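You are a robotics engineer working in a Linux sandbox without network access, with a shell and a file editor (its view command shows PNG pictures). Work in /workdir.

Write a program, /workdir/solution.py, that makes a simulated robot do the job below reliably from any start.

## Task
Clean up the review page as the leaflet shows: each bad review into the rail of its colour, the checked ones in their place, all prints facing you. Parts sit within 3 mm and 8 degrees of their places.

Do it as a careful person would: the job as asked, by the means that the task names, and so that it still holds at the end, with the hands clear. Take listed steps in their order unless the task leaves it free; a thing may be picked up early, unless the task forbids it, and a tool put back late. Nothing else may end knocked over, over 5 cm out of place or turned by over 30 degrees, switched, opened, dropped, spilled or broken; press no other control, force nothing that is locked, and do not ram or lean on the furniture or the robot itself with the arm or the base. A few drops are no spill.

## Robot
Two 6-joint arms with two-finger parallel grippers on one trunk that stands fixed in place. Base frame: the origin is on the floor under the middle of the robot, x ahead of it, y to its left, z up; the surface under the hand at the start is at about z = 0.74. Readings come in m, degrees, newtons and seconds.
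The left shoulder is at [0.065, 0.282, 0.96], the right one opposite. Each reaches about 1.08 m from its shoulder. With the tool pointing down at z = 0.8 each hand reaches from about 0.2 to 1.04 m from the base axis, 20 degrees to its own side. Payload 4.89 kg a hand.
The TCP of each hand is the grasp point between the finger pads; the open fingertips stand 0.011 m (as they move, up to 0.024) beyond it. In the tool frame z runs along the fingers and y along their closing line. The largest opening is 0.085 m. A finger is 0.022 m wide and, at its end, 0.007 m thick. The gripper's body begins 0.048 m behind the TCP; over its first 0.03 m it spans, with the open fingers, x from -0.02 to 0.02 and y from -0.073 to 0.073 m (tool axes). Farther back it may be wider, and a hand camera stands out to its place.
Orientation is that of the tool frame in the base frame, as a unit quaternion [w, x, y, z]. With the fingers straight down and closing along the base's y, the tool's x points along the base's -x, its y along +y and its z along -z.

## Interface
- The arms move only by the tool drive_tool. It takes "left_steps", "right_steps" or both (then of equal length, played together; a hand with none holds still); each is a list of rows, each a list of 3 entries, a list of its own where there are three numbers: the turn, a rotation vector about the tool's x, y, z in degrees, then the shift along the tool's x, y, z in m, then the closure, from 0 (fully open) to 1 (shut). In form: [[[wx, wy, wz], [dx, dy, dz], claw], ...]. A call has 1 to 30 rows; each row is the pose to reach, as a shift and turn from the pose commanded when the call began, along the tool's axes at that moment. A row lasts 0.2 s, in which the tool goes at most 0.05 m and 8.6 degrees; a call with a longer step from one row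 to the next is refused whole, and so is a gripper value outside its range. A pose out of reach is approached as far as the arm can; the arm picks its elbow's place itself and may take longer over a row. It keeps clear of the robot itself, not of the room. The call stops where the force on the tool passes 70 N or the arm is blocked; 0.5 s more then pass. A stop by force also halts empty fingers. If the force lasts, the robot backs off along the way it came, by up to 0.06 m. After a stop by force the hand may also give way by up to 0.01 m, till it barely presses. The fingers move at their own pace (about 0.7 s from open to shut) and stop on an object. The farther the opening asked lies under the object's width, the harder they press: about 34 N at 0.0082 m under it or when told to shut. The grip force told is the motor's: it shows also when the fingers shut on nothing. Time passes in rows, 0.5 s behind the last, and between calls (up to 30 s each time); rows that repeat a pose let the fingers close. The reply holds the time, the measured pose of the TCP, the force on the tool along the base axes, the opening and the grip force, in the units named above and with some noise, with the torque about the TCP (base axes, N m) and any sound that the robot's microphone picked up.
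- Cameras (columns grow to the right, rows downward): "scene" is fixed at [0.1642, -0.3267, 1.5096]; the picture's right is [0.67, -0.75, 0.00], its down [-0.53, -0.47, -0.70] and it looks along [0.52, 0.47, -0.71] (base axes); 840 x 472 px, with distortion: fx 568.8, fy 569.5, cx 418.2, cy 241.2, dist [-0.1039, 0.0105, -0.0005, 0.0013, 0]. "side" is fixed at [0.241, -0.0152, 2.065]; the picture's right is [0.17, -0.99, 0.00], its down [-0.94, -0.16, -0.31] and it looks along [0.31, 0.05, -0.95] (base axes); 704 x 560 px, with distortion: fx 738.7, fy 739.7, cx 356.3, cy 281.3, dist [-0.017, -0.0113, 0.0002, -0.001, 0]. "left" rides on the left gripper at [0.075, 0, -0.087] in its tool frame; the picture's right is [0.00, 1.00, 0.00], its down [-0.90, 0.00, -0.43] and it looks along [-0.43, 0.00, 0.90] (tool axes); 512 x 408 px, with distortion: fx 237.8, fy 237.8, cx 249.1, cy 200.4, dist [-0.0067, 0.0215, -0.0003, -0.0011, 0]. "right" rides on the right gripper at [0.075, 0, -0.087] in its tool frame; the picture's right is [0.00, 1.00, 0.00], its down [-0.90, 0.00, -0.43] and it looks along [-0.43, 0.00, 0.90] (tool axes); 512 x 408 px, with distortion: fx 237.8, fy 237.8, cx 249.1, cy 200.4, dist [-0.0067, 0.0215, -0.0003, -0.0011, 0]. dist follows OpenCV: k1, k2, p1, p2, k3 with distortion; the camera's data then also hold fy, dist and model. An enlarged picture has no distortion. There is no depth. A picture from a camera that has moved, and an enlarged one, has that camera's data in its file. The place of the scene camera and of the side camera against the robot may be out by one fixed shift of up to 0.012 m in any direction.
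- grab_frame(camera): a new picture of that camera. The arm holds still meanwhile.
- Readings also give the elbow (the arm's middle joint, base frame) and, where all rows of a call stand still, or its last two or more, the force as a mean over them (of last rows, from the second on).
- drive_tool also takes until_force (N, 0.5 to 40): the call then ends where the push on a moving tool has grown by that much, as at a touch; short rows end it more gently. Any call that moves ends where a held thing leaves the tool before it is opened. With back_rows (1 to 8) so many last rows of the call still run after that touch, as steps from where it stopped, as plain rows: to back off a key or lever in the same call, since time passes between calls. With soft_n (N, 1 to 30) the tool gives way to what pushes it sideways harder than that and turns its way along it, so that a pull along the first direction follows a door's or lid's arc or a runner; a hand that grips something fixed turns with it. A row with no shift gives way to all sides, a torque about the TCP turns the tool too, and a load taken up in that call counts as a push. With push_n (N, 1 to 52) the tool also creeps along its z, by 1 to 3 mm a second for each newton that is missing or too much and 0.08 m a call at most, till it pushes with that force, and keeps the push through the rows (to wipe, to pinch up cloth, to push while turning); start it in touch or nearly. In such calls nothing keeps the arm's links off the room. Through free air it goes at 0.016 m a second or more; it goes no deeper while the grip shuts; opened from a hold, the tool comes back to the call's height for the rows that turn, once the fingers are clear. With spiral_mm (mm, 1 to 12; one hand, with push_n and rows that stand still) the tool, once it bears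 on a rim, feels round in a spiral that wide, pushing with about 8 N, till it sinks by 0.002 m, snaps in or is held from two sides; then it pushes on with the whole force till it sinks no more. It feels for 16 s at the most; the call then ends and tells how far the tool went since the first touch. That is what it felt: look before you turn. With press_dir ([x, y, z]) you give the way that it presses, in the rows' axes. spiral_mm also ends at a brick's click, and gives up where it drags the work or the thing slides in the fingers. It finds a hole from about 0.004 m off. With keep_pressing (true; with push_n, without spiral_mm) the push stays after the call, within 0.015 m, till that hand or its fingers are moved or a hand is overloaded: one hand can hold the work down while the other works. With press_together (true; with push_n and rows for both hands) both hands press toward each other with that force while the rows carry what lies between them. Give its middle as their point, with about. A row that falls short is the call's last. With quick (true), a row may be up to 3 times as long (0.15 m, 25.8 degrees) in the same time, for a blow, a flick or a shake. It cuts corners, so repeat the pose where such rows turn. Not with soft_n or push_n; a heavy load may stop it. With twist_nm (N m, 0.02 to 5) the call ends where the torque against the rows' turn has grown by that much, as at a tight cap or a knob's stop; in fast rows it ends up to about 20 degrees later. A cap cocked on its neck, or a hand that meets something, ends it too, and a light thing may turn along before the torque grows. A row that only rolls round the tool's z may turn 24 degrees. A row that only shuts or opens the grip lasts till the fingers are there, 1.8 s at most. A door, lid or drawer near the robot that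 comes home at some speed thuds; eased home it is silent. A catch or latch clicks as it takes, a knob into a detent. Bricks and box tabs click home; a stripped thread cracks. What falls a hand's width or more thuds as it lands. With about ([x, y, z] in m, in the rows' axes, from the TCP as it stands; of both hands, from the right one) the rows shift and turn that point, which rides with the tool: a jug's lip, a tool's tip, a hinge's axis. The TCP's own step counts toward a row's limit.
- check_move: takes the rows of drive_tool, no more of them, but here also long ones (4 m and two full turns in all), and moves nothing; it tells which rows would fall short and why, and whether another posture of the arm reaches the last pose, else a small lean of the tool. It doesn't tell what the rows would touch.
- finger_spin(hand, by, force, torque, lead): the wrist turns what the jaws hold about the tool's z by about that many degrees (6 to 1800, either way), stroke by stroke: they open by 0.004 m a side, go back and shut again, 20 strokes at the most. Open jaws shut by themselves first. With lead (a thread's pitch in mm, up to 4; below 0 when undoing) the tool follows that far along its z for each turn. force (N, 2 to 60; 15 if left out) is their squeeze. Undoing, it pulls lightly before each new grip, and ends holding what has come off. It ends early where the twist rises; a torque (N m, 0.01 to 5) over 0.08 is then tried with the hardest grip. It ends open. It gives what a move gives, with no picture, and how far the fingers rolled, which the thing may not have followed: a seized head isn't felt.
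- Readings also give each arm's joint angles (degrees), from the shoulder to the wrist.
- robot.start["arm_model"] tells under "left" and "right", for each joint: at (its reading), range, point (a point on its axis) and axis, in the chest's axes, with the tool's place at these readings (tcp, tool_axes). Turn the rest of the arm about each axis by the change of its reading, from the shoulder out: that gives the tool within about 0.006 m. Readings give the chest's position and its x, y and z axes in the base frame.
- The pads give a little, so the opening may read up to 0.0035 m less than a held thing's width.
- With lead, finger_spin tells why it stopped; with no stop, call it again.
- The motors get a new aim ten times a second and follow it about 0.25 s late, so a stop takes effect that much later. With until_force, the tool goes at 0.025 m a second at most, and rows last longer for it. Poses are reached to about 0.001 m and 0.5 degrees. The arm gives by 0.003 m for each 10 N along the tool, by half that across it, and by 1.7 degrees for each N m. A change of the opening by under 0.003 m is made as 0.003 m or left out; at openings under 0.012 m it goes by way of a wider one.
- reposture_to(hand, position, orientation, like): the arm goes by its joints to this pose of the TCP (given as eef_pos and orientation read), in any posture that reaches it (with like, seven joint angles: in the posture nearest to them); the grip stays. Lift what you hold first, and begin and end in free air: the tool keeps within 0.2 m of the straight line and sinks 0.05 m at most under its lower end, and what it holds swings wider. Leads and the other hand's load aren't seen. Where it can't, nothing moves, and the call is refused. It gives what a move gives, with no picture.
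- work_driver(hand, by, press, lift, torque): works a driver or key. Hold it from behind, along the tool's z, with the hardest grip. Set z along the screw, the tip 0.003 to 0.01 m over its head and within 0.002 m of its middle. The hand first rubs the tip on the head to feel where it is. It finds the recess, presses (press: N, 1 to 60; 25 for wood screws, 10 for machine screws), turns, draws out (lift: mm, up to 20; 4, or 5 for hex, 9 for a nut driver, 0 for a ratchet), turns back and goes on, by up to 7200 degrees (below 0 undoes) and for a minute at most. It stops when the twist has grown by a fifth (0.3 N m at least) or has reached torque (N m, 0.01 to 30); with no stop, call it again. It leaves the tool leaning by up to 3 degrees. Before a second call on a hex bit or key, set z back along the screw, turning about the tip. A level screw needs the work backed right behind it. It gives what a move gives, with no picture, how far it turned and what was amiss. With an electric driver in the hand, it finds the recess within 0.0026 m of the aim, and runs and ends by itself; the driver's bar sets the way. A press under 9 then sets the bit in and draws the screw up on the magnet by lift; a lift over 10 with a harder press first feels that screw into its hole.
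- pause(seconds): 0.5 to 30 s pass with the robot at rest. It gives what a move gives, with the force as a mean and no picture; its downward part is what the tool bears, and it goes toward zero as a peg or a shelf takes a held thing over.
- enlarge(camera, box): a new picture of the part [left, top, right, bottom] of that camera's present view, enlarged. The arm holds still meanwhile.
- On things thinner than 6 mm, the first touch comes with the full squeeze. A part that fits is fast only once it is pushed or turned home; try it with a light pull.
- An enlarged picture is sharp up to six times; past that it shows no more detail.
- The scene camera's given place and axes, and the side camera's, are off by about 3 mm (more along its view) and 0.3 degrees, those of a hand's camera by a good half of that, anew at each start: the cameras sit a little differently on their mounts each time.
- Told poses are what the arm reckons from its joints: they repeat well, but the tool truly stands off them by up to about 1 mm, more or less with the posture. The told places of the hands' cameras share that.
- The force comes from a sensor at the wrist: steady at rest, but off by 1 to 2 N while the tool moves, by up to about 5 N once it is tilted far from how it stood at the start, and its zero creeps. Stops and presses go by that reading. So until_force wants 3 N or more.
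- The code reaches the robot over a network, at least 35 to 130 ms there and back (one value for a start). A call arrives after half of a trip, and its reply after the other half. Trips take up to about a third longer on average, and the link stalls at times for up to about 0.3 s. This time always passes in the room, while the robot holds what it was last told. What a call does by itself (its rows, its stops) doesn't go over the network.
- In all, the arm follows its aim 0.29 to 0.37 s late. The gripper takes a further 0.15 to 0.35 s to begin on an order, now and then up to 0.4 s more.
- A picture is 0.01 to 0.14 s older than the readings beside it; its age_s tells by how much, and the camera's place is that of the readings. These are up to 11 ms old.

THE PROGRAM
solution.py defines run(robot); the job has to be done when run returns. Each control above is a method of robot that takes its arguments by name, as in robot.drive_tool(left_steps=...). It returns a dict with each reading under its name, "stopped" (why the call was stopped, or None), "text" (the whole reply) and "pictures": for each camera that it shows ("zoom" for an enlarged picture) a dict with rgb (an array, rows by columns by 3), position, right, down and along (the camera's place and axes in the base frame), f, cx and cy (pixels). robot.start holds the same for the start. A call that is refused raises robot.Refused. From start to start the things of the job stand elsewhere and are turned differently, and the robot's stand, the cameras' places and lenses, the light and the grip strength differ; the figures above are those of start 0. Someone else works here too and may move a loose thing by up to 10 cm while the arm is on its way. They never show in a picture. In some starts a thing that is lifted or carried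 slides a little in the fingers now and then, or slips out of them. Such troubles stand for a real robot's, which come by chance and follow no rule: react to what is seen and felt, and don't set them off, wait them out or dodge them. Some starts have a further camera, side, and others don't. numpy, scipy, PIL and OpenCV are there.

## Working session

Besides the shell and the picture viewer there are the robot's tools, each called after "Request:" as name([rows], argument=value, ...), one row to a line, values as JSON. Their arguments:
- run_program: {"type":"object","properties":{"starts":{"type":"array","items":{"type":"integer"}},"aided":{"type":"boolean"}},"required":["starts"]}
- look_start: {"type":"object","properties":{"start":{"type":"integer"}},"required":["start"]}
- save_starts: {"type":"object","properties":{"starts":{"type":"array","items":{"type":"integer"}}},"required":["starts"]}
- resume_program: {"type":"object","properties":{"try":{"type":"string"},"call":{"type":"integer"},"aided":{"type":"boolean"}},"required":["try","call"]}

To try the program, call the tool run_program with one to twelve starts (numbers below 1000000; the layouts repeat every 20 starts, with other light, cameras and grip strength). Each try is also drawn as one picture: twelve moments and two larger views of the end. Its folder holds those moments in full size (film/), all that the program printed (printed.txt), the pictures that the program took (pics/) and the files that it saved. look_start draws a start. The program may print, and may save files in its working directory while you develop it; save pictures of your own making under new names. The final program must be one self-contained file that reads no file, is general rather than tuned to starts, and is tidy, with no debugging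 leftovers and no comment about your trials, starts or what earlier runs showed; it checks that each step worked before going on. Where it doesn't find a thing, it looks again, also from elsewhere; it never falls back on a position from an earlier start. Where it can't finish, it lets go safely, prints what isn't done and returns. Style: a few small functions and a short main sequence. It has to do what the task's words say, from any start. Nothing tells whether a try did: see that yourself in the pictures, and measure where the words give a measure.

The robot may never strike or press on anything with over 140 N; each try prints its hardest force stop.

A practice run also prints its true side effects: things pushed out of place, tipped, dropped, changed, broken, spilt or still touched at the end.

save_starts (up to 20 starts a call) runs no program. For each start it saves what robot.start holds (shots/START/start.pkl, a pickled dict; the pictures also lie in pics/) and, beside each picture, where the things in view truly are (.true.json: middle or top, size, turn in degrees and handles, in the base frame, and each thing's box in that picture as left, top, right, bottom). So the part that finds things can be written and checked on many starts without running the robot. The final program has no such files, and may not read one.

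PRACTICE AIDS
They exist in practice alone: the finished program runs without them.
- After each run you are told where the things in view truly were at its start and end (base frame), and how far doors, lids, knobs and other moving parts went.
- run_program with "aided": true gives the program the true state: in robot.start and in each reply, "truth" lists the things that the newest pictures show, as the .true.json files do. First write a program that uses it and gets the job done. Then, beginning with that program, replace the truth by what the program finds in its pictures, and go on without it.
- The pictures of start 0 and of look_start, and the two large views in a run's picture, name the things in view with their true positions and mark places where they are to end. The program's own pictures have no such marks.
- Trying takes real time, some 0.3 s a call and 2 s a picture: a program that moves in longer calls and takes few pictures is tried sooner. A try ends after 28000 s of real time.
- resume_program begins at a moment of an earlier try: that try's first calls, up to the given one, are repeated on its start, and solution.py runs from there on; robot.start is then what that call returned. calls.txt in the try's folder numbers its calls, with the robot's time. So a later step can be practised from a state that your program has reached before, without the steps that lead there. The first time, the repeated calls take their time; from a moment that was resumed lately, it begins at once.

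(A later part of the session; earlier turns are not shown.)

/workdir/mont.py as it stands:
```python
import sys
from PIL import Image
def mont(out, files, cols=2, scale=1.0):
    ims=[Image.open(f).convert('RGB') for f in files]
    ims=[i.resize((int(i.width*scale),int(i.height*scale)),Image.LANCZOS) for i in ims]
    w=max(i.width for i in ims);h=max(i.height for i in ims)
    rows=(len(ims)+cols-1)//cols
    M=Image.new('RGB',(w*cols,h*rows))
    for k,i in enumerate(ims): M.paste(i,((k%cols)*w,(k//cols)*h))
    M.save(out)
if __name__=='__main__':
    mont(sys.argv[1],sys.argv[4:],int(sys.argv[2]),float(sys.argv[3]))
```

View /tmp/a.png

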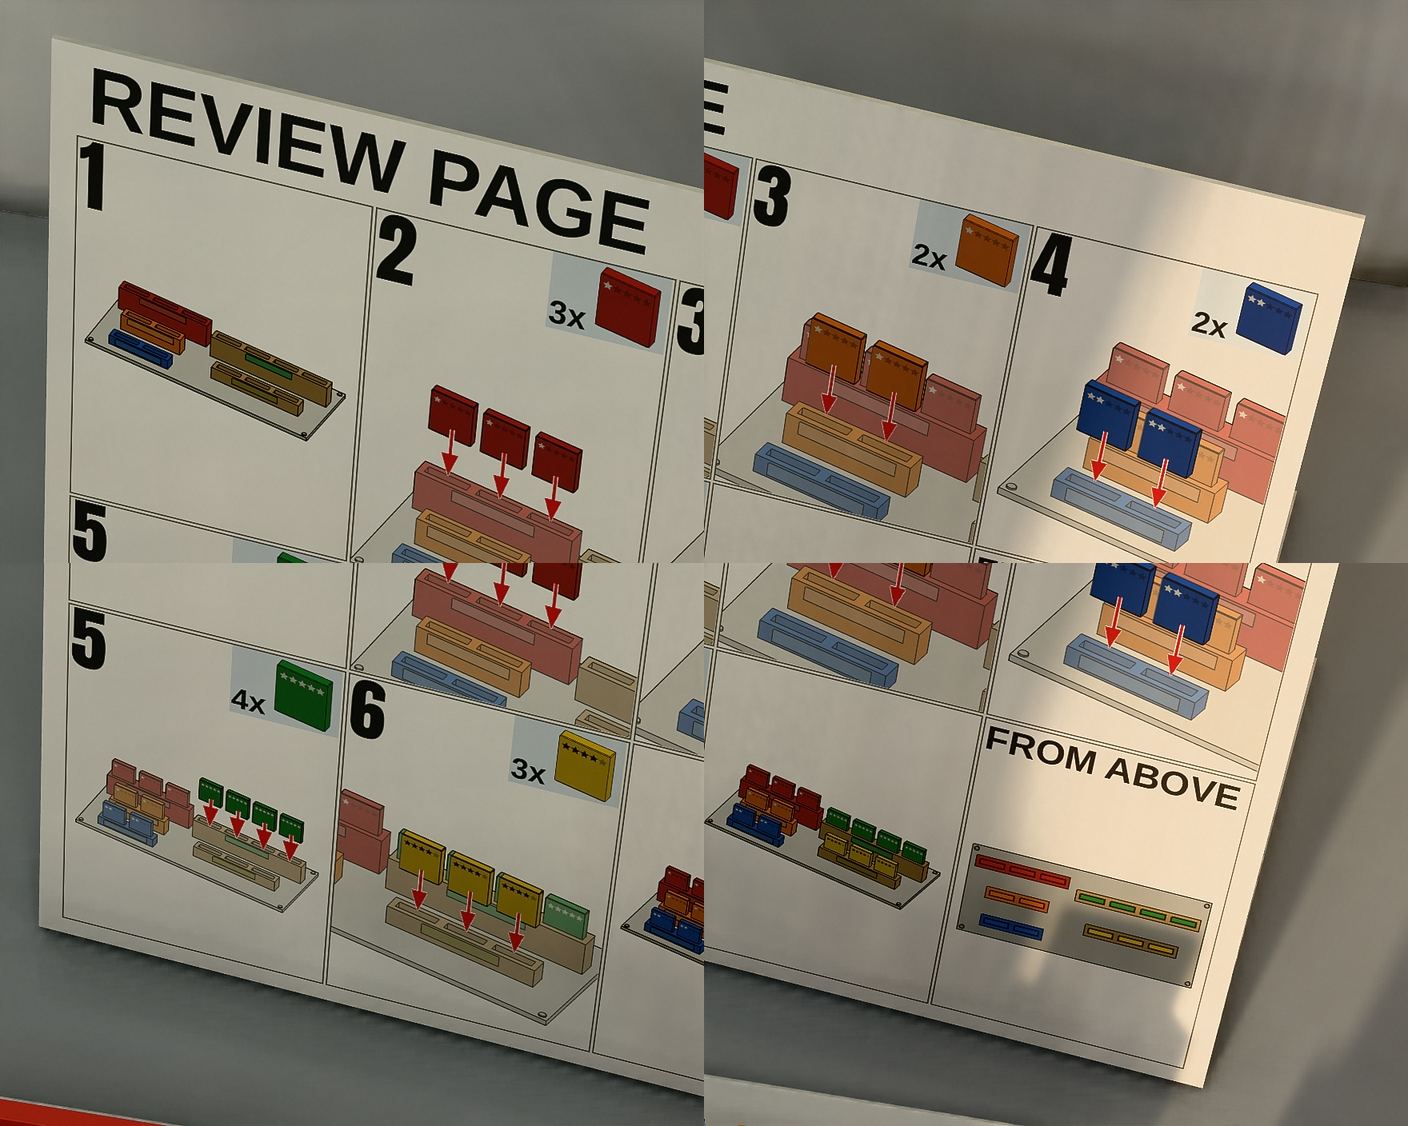

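View /tmp/b.png

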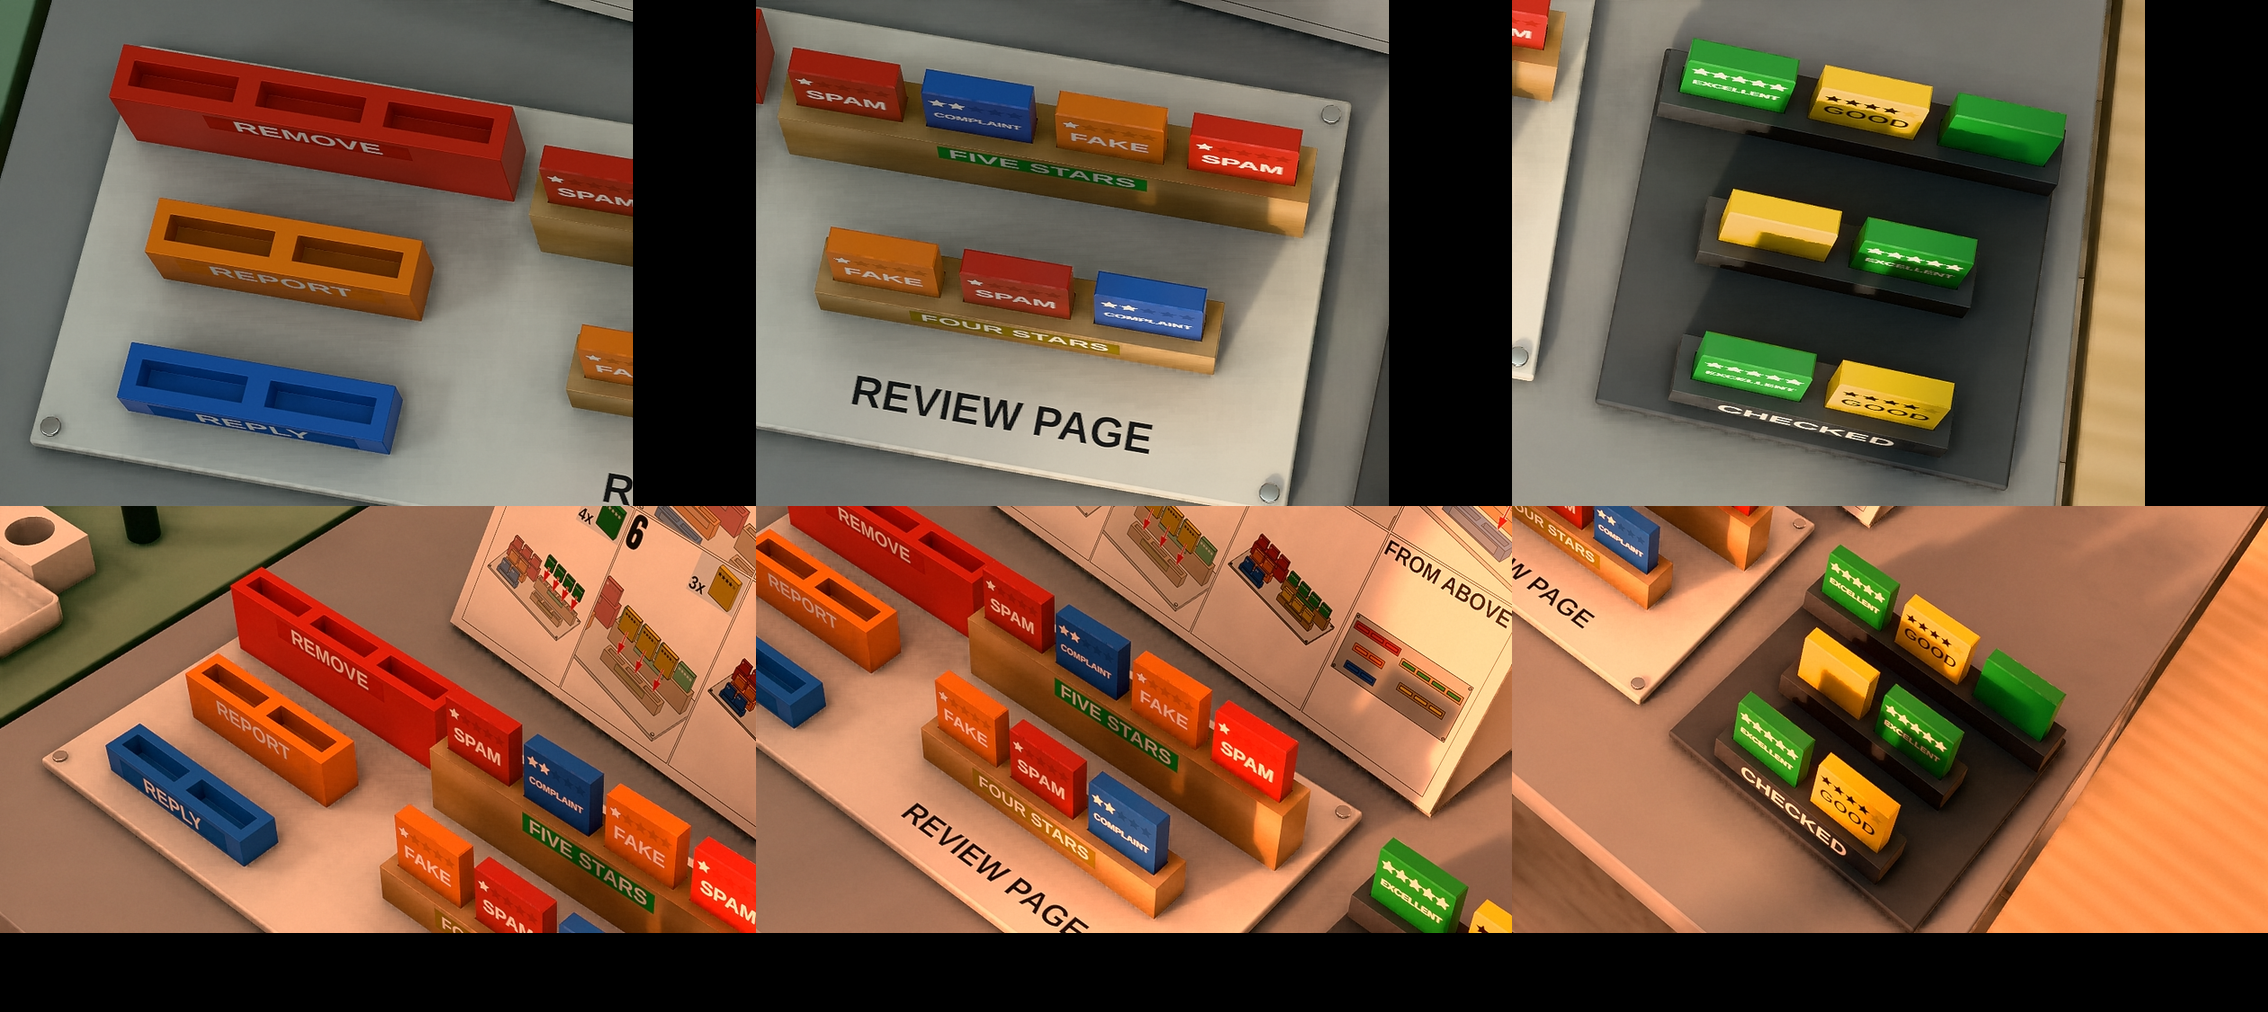

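```bash
cd /workdir; python3 mont.py /tmp/a.png 5 0.7 $(for s in $(seq 0 19); do echo shots/$s/pics/000_left.png; done); python3 mont.py /tmp/b.png 5 0.7 $(for s in $(seq 0 19); do echo shots/$s/pics/000_right.png; done)
```

```text
(no output)
```

View /tmp/a.png

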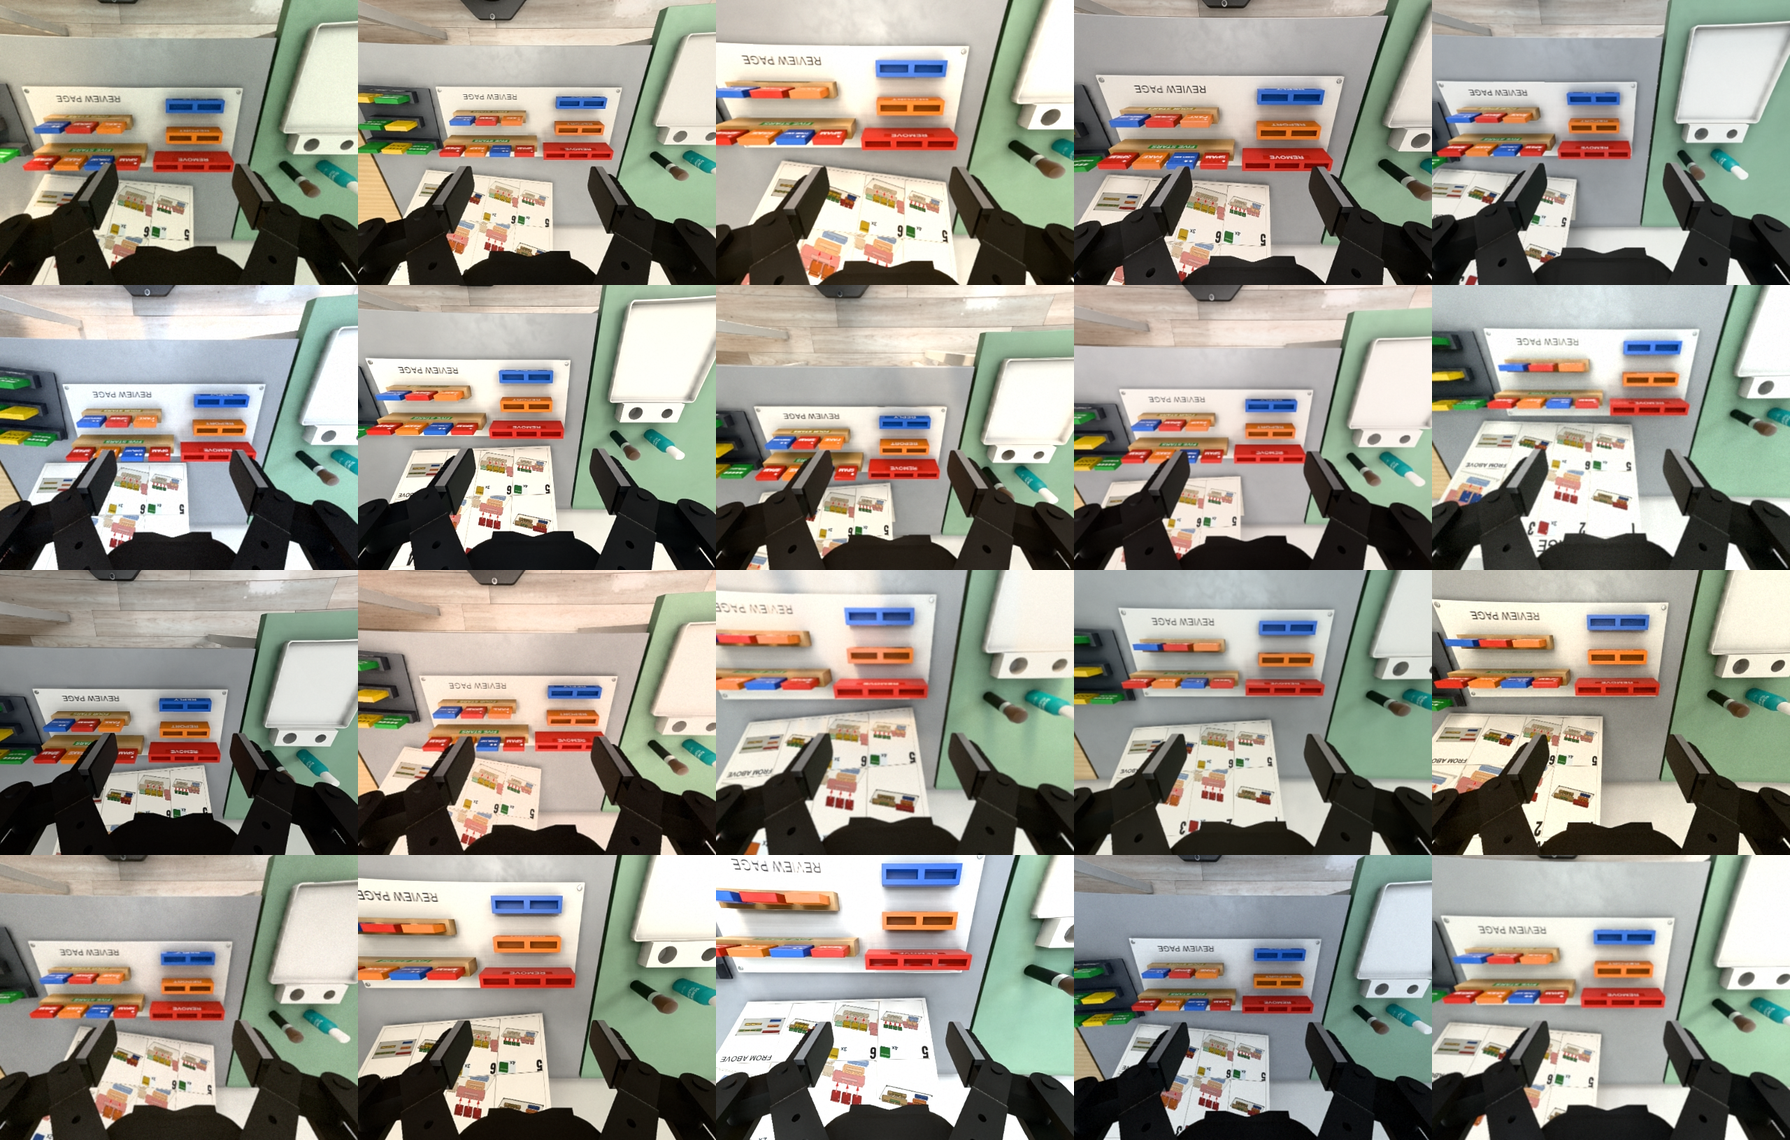

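View /tmp/b.png

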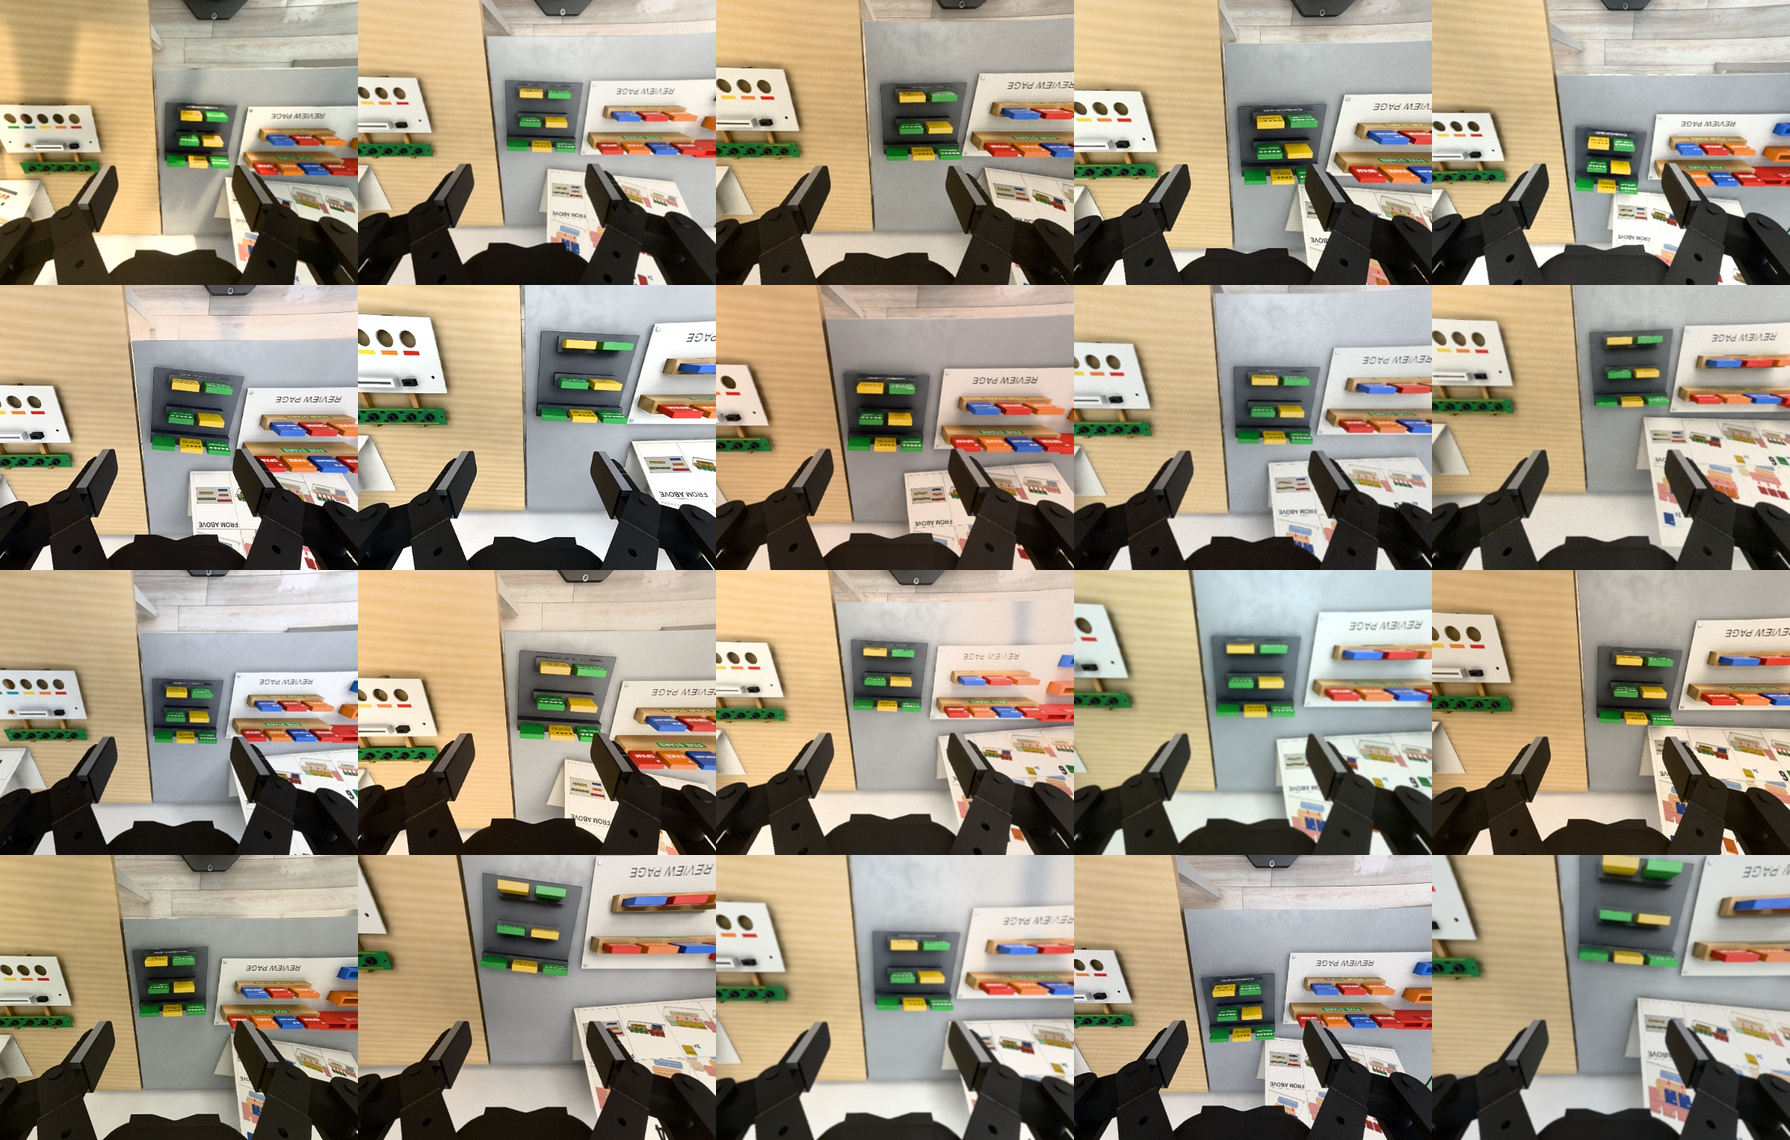

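```bash
cd /workdir; cat > explib.py <<'E'
import numpy as np, pickle
from scipy.spatial.transform import Rotation as Rot
DOWN=Rot.from_quat([0,1,0,0])
def down(yaw): return Rot.from_euler('z',yaw,degrees=True)*DOWN
class Ex:
    def __init__(s,robot):
        s.robot=robot; s.r=robot.start; s.claw={'left':0,'right':0}; s.log=[]
    def pose(s,h):
        w,x,y,z = s.r[h+'_orientation']
        return np.array(s.r[h+'_eef_pos']), Rot.from_quat([x,y,z,w])
    def move(s,h,p,R=None,claw=None,step=0.04,hold=0,**kw):
        p0,R0=s.pose(h)
        if R is None: R=R0
        if claw is not None: s.claw[h]=claw
        d = R0.inv().apply(np.array(p)-p0); w=(R0.inv()*R).as_rotvec(degrees=True)
        n=int(max(np.linalg.norm(d)/step,np.linalg.norm(w)/8,0))+1
        rows=[[list(w*i/n),list(d*i/n),s.claw[h]] for i in range(1,n+1)]
        rows+= [rows[-1]]*hold
        s.r=s.robot.drive_tool(**{h+'_steps':rows},**kw)
        s.show(h,p)
    def show(s,h,p=None):
        r=s.r
        print(r['time_s'],h,'aim',None if p is None else np.round(p,4),'at',r[h+'_eef_pos'],r[h+'_orientation'],'F',r[h+'_force'],'M',r[h+'_moment'],'w',r[h+'_width'],r[h+'_finger_force'],r['stopped'],r[h+'_joint angles'])
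    def shot(s,h,tag,box=None):
        z=s.robot.grab_frame(camera=h) if box is None else s.robot.enlarge(camera=h,box=box)
        p=list(z['pictures'].values())[0]
        s.log.append((tag,h,p,{k:v for k,v in s.r.items() if k!='pictures'},z.get('truth')))
        return p
    def save(s): pickle.dump(s.log,open('log.pkl','wb'))
E
cat explib.py > solution.py; cat >> solution.py <<'E'
def run(robot):
    e=Ex(robot)
    e.move('right',[0.45,-0.45,1.1],DOWN)
    def look(h,tag,p,yaw):
        e.move(h,p,down(yaw),hold=2)
        e.shot(h,tag)
        e.shot(h,tag+'z',[128,30,384,234])
    look('left','rails0',[0.66,0.34,0.94],0)
    look('left','rails90',[0.62,0.34,0.94],90)
    look('left','rails90',[0.62,0.34,0.94],0)
    look('left','rails-90',[0.62,0.34,0.94],-90)
    look('left','page-90',[0.66,0.11,0.94],-90)
    look('left','page0',[0.66,0.11,0.94],0)
    look('left','page90',[0.66,0.11,0.94],90)
    look('left','above',[0.625,0.109,0.87],90)
    e.move('left',[0.625,0.109,0.87],claw=0.6,hold=3)
    e.shot('left','above06')
    e.move('left',[0.625,0.109,0.81],down(90),hold=2)
    e.shot('left','around')
    e.move('left',[0.625,0.109,0.81],down(90),claw=1,hold=3)
    e.shot('left','grip')
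    e.shot('scene','gripscene',[360,220,460,310])
    e.move('left',[0.625,0.109,0.90],down(90),hold=2)
    e.shot('left','held')
    e.shot('left','heldz',[186,130,314,300])
    e.move('left',[0.625,0.109,0.84],down(90),hold=2)
    e.shot('left','hover')
    e.shot('left','hoverz',[186,130,314,300])
    e.move('left',[0.625,0.109,0.805],down(90),until_force=4)
    e.r=robot.pause(seconds=0.5); e.show('left')
    e.move('left',e.pose('left')[0],claw=0.6,hold=3)
    e.move('left',[0.625,0.109,0.95],down(90),hold=2)
    e.move('left',[0.55,0.45,1.05],down(0),claw=0)
    look('right','holder0',[0.63,-0.16,0.94],0)
    look('right','holder90',[0.63,-0.16,0.94],90)
    look('right','holder0b',[0.52,-0.16,0.90],0)
    look('right','holder-90',[0.63,-0.16,0.94],-90)
    e.save()
E
```

```text
(no output)
```

Request:
run_program(starts=[0], aided=true)

```text
start 0: the program ran to its end; ended at 59 s after 55 calls; force stops 0; side effects: none; picture: runs/004_start0/film.png
truly, at the start (base frame, m): fake review tile middle [0.625, 0.171, 0.789], turned -90.0 degrees; spam tile middle [0.625, 0.109, 0.789], turned -90.0 degrees; complaint tile middle [0.625, 0.047, 0.789], turned -90.0 degrees; spam tile middle [0.7, 0.202, 0.811], turned -90.0 degrees; complaint tile middle [0.7, 0.14, 0.811], turned -90.0 degrees; fake review tile middle [0.7, 0.078, 0.811], turned -90.0 degrees; spam tile middle [0.7, 0.016, 0.811], turned -90.0 degrees; five-star tile middle [0.563, -0.126, 0.781], turned -93.0 degrees; four-star tile middle [0.56, -0.188, 0.781], turned -93.0 degrees; four-star tile middle [0.631, -0.129, 0.781], turned 87.0 degrees; five-star tile middle [0.628, -0.191, 0.781], turned -93.0 degrees; five-star tile middle [0.7, -0.101, 0.781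], turned -93.0 degrees; four-star tile middle [0.698, -0.163, 0.781], turned -93.0 degrees; five-star tile middle [0.695, -0.225, 0.781], turned 87.0 degrees; tile holder middle [0.63, -0.16, 0.754], turned -93.0 degrees; leaflet middle [0.904, 0.139, 0.873], turned -96.0 degrees
truly, at the end (base frame, m): fake review tile middle [0.625, 0.171, 0.789], turned -90.0 degrees; spam tile middle [0.625, 0.109, 0.789], turned -90.0 degrees; complaint tile middle [0.625, 0.047, 0.789], turned -90.0 degrees; spam tile middle [0.7, 0.202, 0.811], turned -90.0 degrees; complaint tile middle [0.7, 0.14, 0.811], turned -90.0 degrees; fake review tile middle [0.7, 0.078, 0.811], turned -90.0 degrees; spam tile middle [0.7, 0.016, 0.811], turned -90.0 degrees; five-star tile middle [0.563, -0.126, 0.781], turned -93.0 degrees; four-star tile middle [0.56, -0.188, 0.781], turned -93.0 degrees; four-star tile middle [0.631, -0.129, 0.781], turned 87.0 degrees; five-star tile middle [0.628, -0.191, 0.781], turned -93.0 degrees; five-star tile middle [0.7, -0.101, 0.781], turned -93.0 degrees; four-star tile middle [0.698, -0.163, 0.781], turned -93.0 degrees; five-star tile middle [0.695, -0.225, 0.781], turned 87.0 degrees; tile holder middle [0.63, -0.16, 0.754], turned -93.0 degrees; dusting brush middle [0.755, 0.605, 0.797], turned -90.0 degrees
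, 0.0, 97.6, 131.3, 89.7, 106.6]
31.0 left aim [0.625 0.109 0.81 ] at [0.6252, 0.1088, 0.8095] [0.001, -0.706, 0.708, 0.0] F [0.5, 0.8, 0.4] M [0.01, 0.08, -0.01] w 0.012 33.8 None [16.9, 34.1, 0.0, 97.6, 131.7, 90.1, 106.8]
32.8 left aim [0.625 0.109 0.9  ] at [0.6248, 0.1088, 0.9002] [0.001, -0.706, 0.708, 0.0] F [0.5, 0.0, -0.3] M [0.01, 0.06, -0.01] w 0.012 33.5 None [16.9, 26.8, 0.0, 93.4, 120.3, 90.1, 106.8]
34.4 left aim [0.625 0.109 0.84 ] at [0.6245, 0.1095, 0.8402] [-0.002, 0.71, -0.705, 0.001] F [0.7, -0.3, 0.0] M [0.05, 0.08, 0.01] w 0.012 34.0 None [16.9, 31.3, 0.0, 96.7, 128.1, 90.1, 107.3]
36.7 left aim [0.625 0.109 0.805] at [0.6253, 0.1091, 0.8095] [-0.002, -0.706, 0.708, 0.0] F [0.3, -0.1, 1.8] M [0.08, 0.06, -0.01] w 0.012 33.3 stopped in row 1 (left hand): the force on the tool changed by as much as was asked; the commanded pose now lies on the row's line, as far along as the tool got [16.7, 34.1, 0.0, 97.4, 131.4, 89.7, 106.6]
37.8 left aim None at [0.6253, 0.1091, 0.8095] [-0.002, -0.706, 0.708, 0.0] F [0.6, 0.1, 1.2] M [0.06, 0.08, -0.01] w 0.012 33.6 None [16.7, 34.1, 0.0, 97.4, 131.4, 89.7, 106.6]
39.6 left aim [0.6253 0.1091 0.8095] at [0.6252, 0.1091, 0.8095] [-0.002, -0.706, 0.708, 0.0] F [0.6, -0.4, 0.9] M [0.06, 0.09, -0.01] w 0.0336 0.0 None [16.7, 34.1, 0.0, 97.4, 131.4, 89.7, 106.6]
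41.5 left aim [0.625 0.109 0.95 ] at [0.625, 0.1092, 0.9503] [-0.002, -0.706, 0.708, 0.0] F [0.4, 0.1, 0.0] M [-0.02, 0.04, -0.02] w 0.0336 0.0 None [16.7, 23.8, 0.0, 89.7, 113.3, 89.7, 106.6]
44.5 left aim [0.55 0.45 1.05] at [0.5481, 0.4488, 1.0504] [0.001, -0.001, 1.0, -0.001] F [0.7, 0.0, -0.1] M [0.02, 0.09, -0.03] w 0.0852 0.0 None [-19.4, -1.5, 0.0, 105.2, 103.7, 89.9, -19.3]
47.6 right aim [ 0.63 -0.16  0.94] at [0.6303, -0.1597, 0.94] [-0.001, 0.0, 1.0, 0.0] F [-0.2, -0.7, 0.4] M [0.12, -0.01, 0.01] w 0.0852 0.0 None [12.2, 22.1, 0.0, 93.8, 115.9, 90.0, 12.2]
51.2 right aim [ 0.63 -0.16  0.94] at [0.6298, -0.1606, 0.9405] [-0.001, -0.706, 0.708, 0.002] F [0.2, -0.1, -0.2] M [0.05, 0.03, 0.0] w 0.0852 0.0 None [12.1, 22.1, 0.0, 93.9, 115.8, 89.9, -77.8]
54.8 right aim [ 0.52 -0.16  0.9 ] at [0.5204, -0.1598, 0.8987] [0.003, -0.002, 1.0, -0.003] F [0.6, -0.3, -0.2] M [0.05, 0.11, 0.0] w 0.0852 0.1 None [15.0, 13.1, 0.0, 113.5, 126.8, 90.4, 14.7]
58.4 right aim [ 0.63 -0.16  0.94] at [0.6298, -0.1604, 0.9402] [-0.001, 0.707, 0.707, 0.001] F [0.1, -0.4, -0.4] M [0.06, 0.02, 0.0] w 0.0852 0.0 None [12.1, 22.0, 0.0, 94.1, 116.1, 89.9, 102.1]
```

```bash
cd /workdir; R=runs/004_start0; cat $R/printed.txt | cut -c1-200 | head -16; ls $R/pics/*.png | xargs -n1 basename | tr '\n' ' '; python3 - <<'E'
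import pickle
from PIL import Image
L=pickle.load(open('/workdir/runs/004_start0/log.pkl','rb'))
for i,l in enumerate(L):
    print(i,l[0],l[2]['rgb'].shape,l[2]['f'])
    Image.fromarray(l[2]['rgb']).save(f'/tmp/s{i:02d}.png')
print(L[0][4][:2])
E
python3 mont.py /tmp/a.png 4 1 /tmp/s0[0-1].png /tmp/s0[2-3].png /tmp/s0[6-9].png /tmp/s1[0-3].png;  python3 mont.py /tmp/b.png 4 1 /tmp/s1[4-9].png /tmp/s2[0-5].png
```

```text
1.9 right aim [ 0.45 -0.45  1.1 ] at [0.449, -0.4503, 1.1005] [0.001, 0.0, 1.0, 0.003] F [0.1, -0.1, 0.1] M [0.02, 0.04, -0.01] w 0.0852 0.0 None [-24.7, -17.1, 0.0, 110.5, 93.4, 89.7, -24.7]
3.7 left aim [0.66 0.34 0.94] at [0.6597, 0.3405, 0.9394] [0.0, 0.0, 1.0, 0.0] F [0.0, -0.3, 0.5] M [0.05, -0.01, 0.0] w 0.0852 0.0 None [-5.3, 19.4, 0.0, 97.8, 117.2, 90.0, -5.3]
7.3 left aim [0.62 0.34 0.94] at [0.6207, 0.3396, 0.9404] [-0.003, 0.707, -0.707, 0.0] F [1.0, -0.1, 0.2] M [0.03, 0.14, -0.01] w 0.0852 0.0 None [-5.5, 14.5, 0.0, 104.4, 119.1, 90.2, 84.5]
10.9 left aim [0.62 0.34 0.94] at [0.6197, 0.3397, 0.9404] [-0.003, 0.001, 1.0, -0.001] F [0.3, 0.6, 0.5] M [-0.08, 0.04, -0.02] w 0.0852 0.1 None [-5.6, 14.5, 0.0, 104.2, 118.5, 89.9, -5.6]
14.5 left aim [0.62 0.34 0.94] at [0.6197, 0.3406, 0.9396] [-0.001, 0.707, 0.707, -0.001] F [0.7, -0.3, 0.3] M [0.04, 0.1, -0.02] w 0.0852 0.1 None [-5.6, 14.5, 0.0, 104.4, 118.7, 90.0, -95.6]
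16.9 left aim [0.66 0.11 0.94] at [0.6608, 0.1094, 0.9404] [0.0, 0.706, 0.708, -0.001] F [0.6, 0.7, 0.0] M [-0.11, 0.07, -0.02] w 0.0852 0.0 None [15.9, 28.2, 0.0, 84.6, 112.9, 89.9, -74.1]
20.5 left aim [0.66 0.11 0.94] at [0.6599, 0.1104, 0.9399] [0.002, 0.002, 1.0, 0.001] F [0.4, 0.6, 0.2] M [-0.08, 0.06, -0.01] w 0.0852 0.2 None [15.9, 28.1, 0.0, 84.9, 113.1, 90.2, 15.7]
24.1 left aim [0.66 0.11 0.94] at [0.6597, 0.1099, 0.94] [0.001, -0.706, 0.708, 0.0] F [0.2, 0.4, 0.5] M [-0.06, 0.01, 0.0] w 0.0852 0.1 None [15.9, 28.2, 0.0, 84.8, 113.0, 90.1, 105.9]
25.7 left aim [0.625 0.109 0.87 ] at [0.6252, 0.1085, 0.8701] [-0.001, 0.71, -0.705, 0.0] F [0.7, -0.1, 0.5] M [0.01, 0.09, -0.01] w 0.0852 0.1 None [16.9, 29.0, 0.0, 95.0, 124.1, 90.1, 107.3]
27.9 left aim [0.625 0.109 0.87 ] at [0.6249, 0.1086, 0.8699] [-0.001, 0.71, -0.705, 0.0] F [0.9, 0.2, 0.3] M [-0.03, 0.12, -0.01] w 0.0344 0.1 None [16.9, 29.0, 0.0, 95.1, 124.1, 90.1, 107.3]
29.4 left aim [0.625 0.109 0.81 ] at [0.6246, 0.1093, 0.8104] [-0.004, -0.707, 0.708, 0.0] F [0.4, -0.1, 0.5] M [0.02, 0.06, 0.0] w 0.0344 0.0 None [16.7, 33.9, 0.0, 97.6, 131.3, 89.7, 106.6]
31.0 left aim [0.625 0.109 0.81 ] at [0.6252, 0.1088, 0.8095] [0.001, -0.706, 0.708, 0.0] F [0.5, 0.8, 0.4] M [0.01, 0.08, -0.01] w 0.012 33.8 None [16.9, 34.1, 0.0, 97.6, 131.7, 90.1, 106.8]
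32.8 left aim [0.625 0.109 0.9  ] at [0.6248, 0.1088, 0.9002] [0.001, -0.706, 0.708, 0.0] F [0.5, 0.0, -0.3] M [0.01, 0.06, -0.01] w 0.012 33.5 None [16.9, 26.8, 0.0, 93.4, 120.3, 90.1, 106.8]
34.4 left aim [0.625 0.109 0.84 ] at [0.6245, 0.1095, 0.8402] [-0.002, 0.71, -0.705, 0.001] F [0.7, -0.3, 0.0] M [0.05, 0.08, 0.01] w 0.012 34.0 None [16.9, 31.3, 0.0, 96.7, 128.1, 90.1, 107.3]
36.7 left aim [0.625 0.109 0.805] at [0.6253, 0.1091, 0.8095] [-0.002, -0.706, 0.708, 0.0] F [0.3, -0.1, 1.8] M [0.08, 0.06, -0.01] w 0.012 33.3 stopped in row 1 (left hand): the force on the tool cha
37.8 left aim None at [0.6253, 0.1091, 0.8095] [-0.002, -0.706, 0.708, 0.0] F [0.6, 0.1, 1.2] M [0.06, 0.08, -0.01] w 0.012 33.6 None [16.7, 34.1, 0.0, 97.4, 131.4, 89.7, 106.6]
000_left.png 000_right.png 000_scene.png 000_side.png 003_left.png 004_zoom.png 007_left.png 008_zoom.png 010_left.png 011_zoom.png 014_left.png 015_zoom.png 017_left.png 018_zoom.png 021_left.png 022_zoom.png 024_left.png 025_zoom.png 028_left.png 029_zoom.png 031_left.png 033_left.png 036_left.png 037_zoom.png 039_left.png 040_zoom.png 042_left.png 043_zoom.png 052_right.png 053_zoom.png 056_right.png 057_zoom.png 059_right.png 060_zoom.png 063_right.png 064_zoom.png 0 rails0 (408, 512, 3) 237.8
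1 rails0z (410, 512, 3) 475.4
2 rails90 (408, 512, 3) 237.8
3 rails90z (410, 512, 3) 475.4
4 rails90 (408, 512, 3) 237.8
5 rails90z (410, 512, 3) 475.4
6 rails-90 (408, 512, 3) 237.8
7 rails-90z (410, 512, 3) 475.4
8 page-90 (408, 512, 3) 237.8
9 page-90z (410, 512, 3) 475.4
10 page0 (408, 512, 3) 237.8
11 page0z (410, 512, 3) 475.4
12 page90 (408, 512, 3) 237.8
13 page90z (410, 512, 3) 475.4
14 above (408, 512, 3) 237.8
15 abovez (410, 512, 3) 475.4
16 above06 (408, 512, 3) 237.8
17 around (408, 512, 3) 237.8
18 grip (408, 512, 3) 237.8
19 gripscene (475, 840, 3) 2995.5
20 held (408, 512, 3) 237.8
21 heldz (410, 512, 3) 572.2
22 hover (408, 512, 3) 237.8
23 hoverz (410, 512, 3) 572.2
24 holder0 (408, 512, 3) 237.8
25 holder0z (410, 512, 3) 475.4
26 holder90 (408, 512, 3) 237.8
27 holder90z (410, 512, 3) 475.4
28 holder0b (408, 512, 3) 237.8
29 holder0bz (410, 512, 3) 475.4
30 holder-90 (408, 512, 3) 237.8
31 holder-90z (410, 512, 3) 475.4
[{'name': 'fake review tile', 'centre': [0.625, 0.171, 0.789], 'size': [0.05, 0.012, 0.058], 'yaw': -90.0, 'tilt': 0, 'foot_top_z': [0.76, 0.818]}, {'name': 'spam tile', 'centre': [0.625, 0.109, 0.789], 'size': [0.05, 0.012, 0.058], 'yaw': -90.0, 'tilt': 0, 'foot_top_z': [0.76, 0.818]}]
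```

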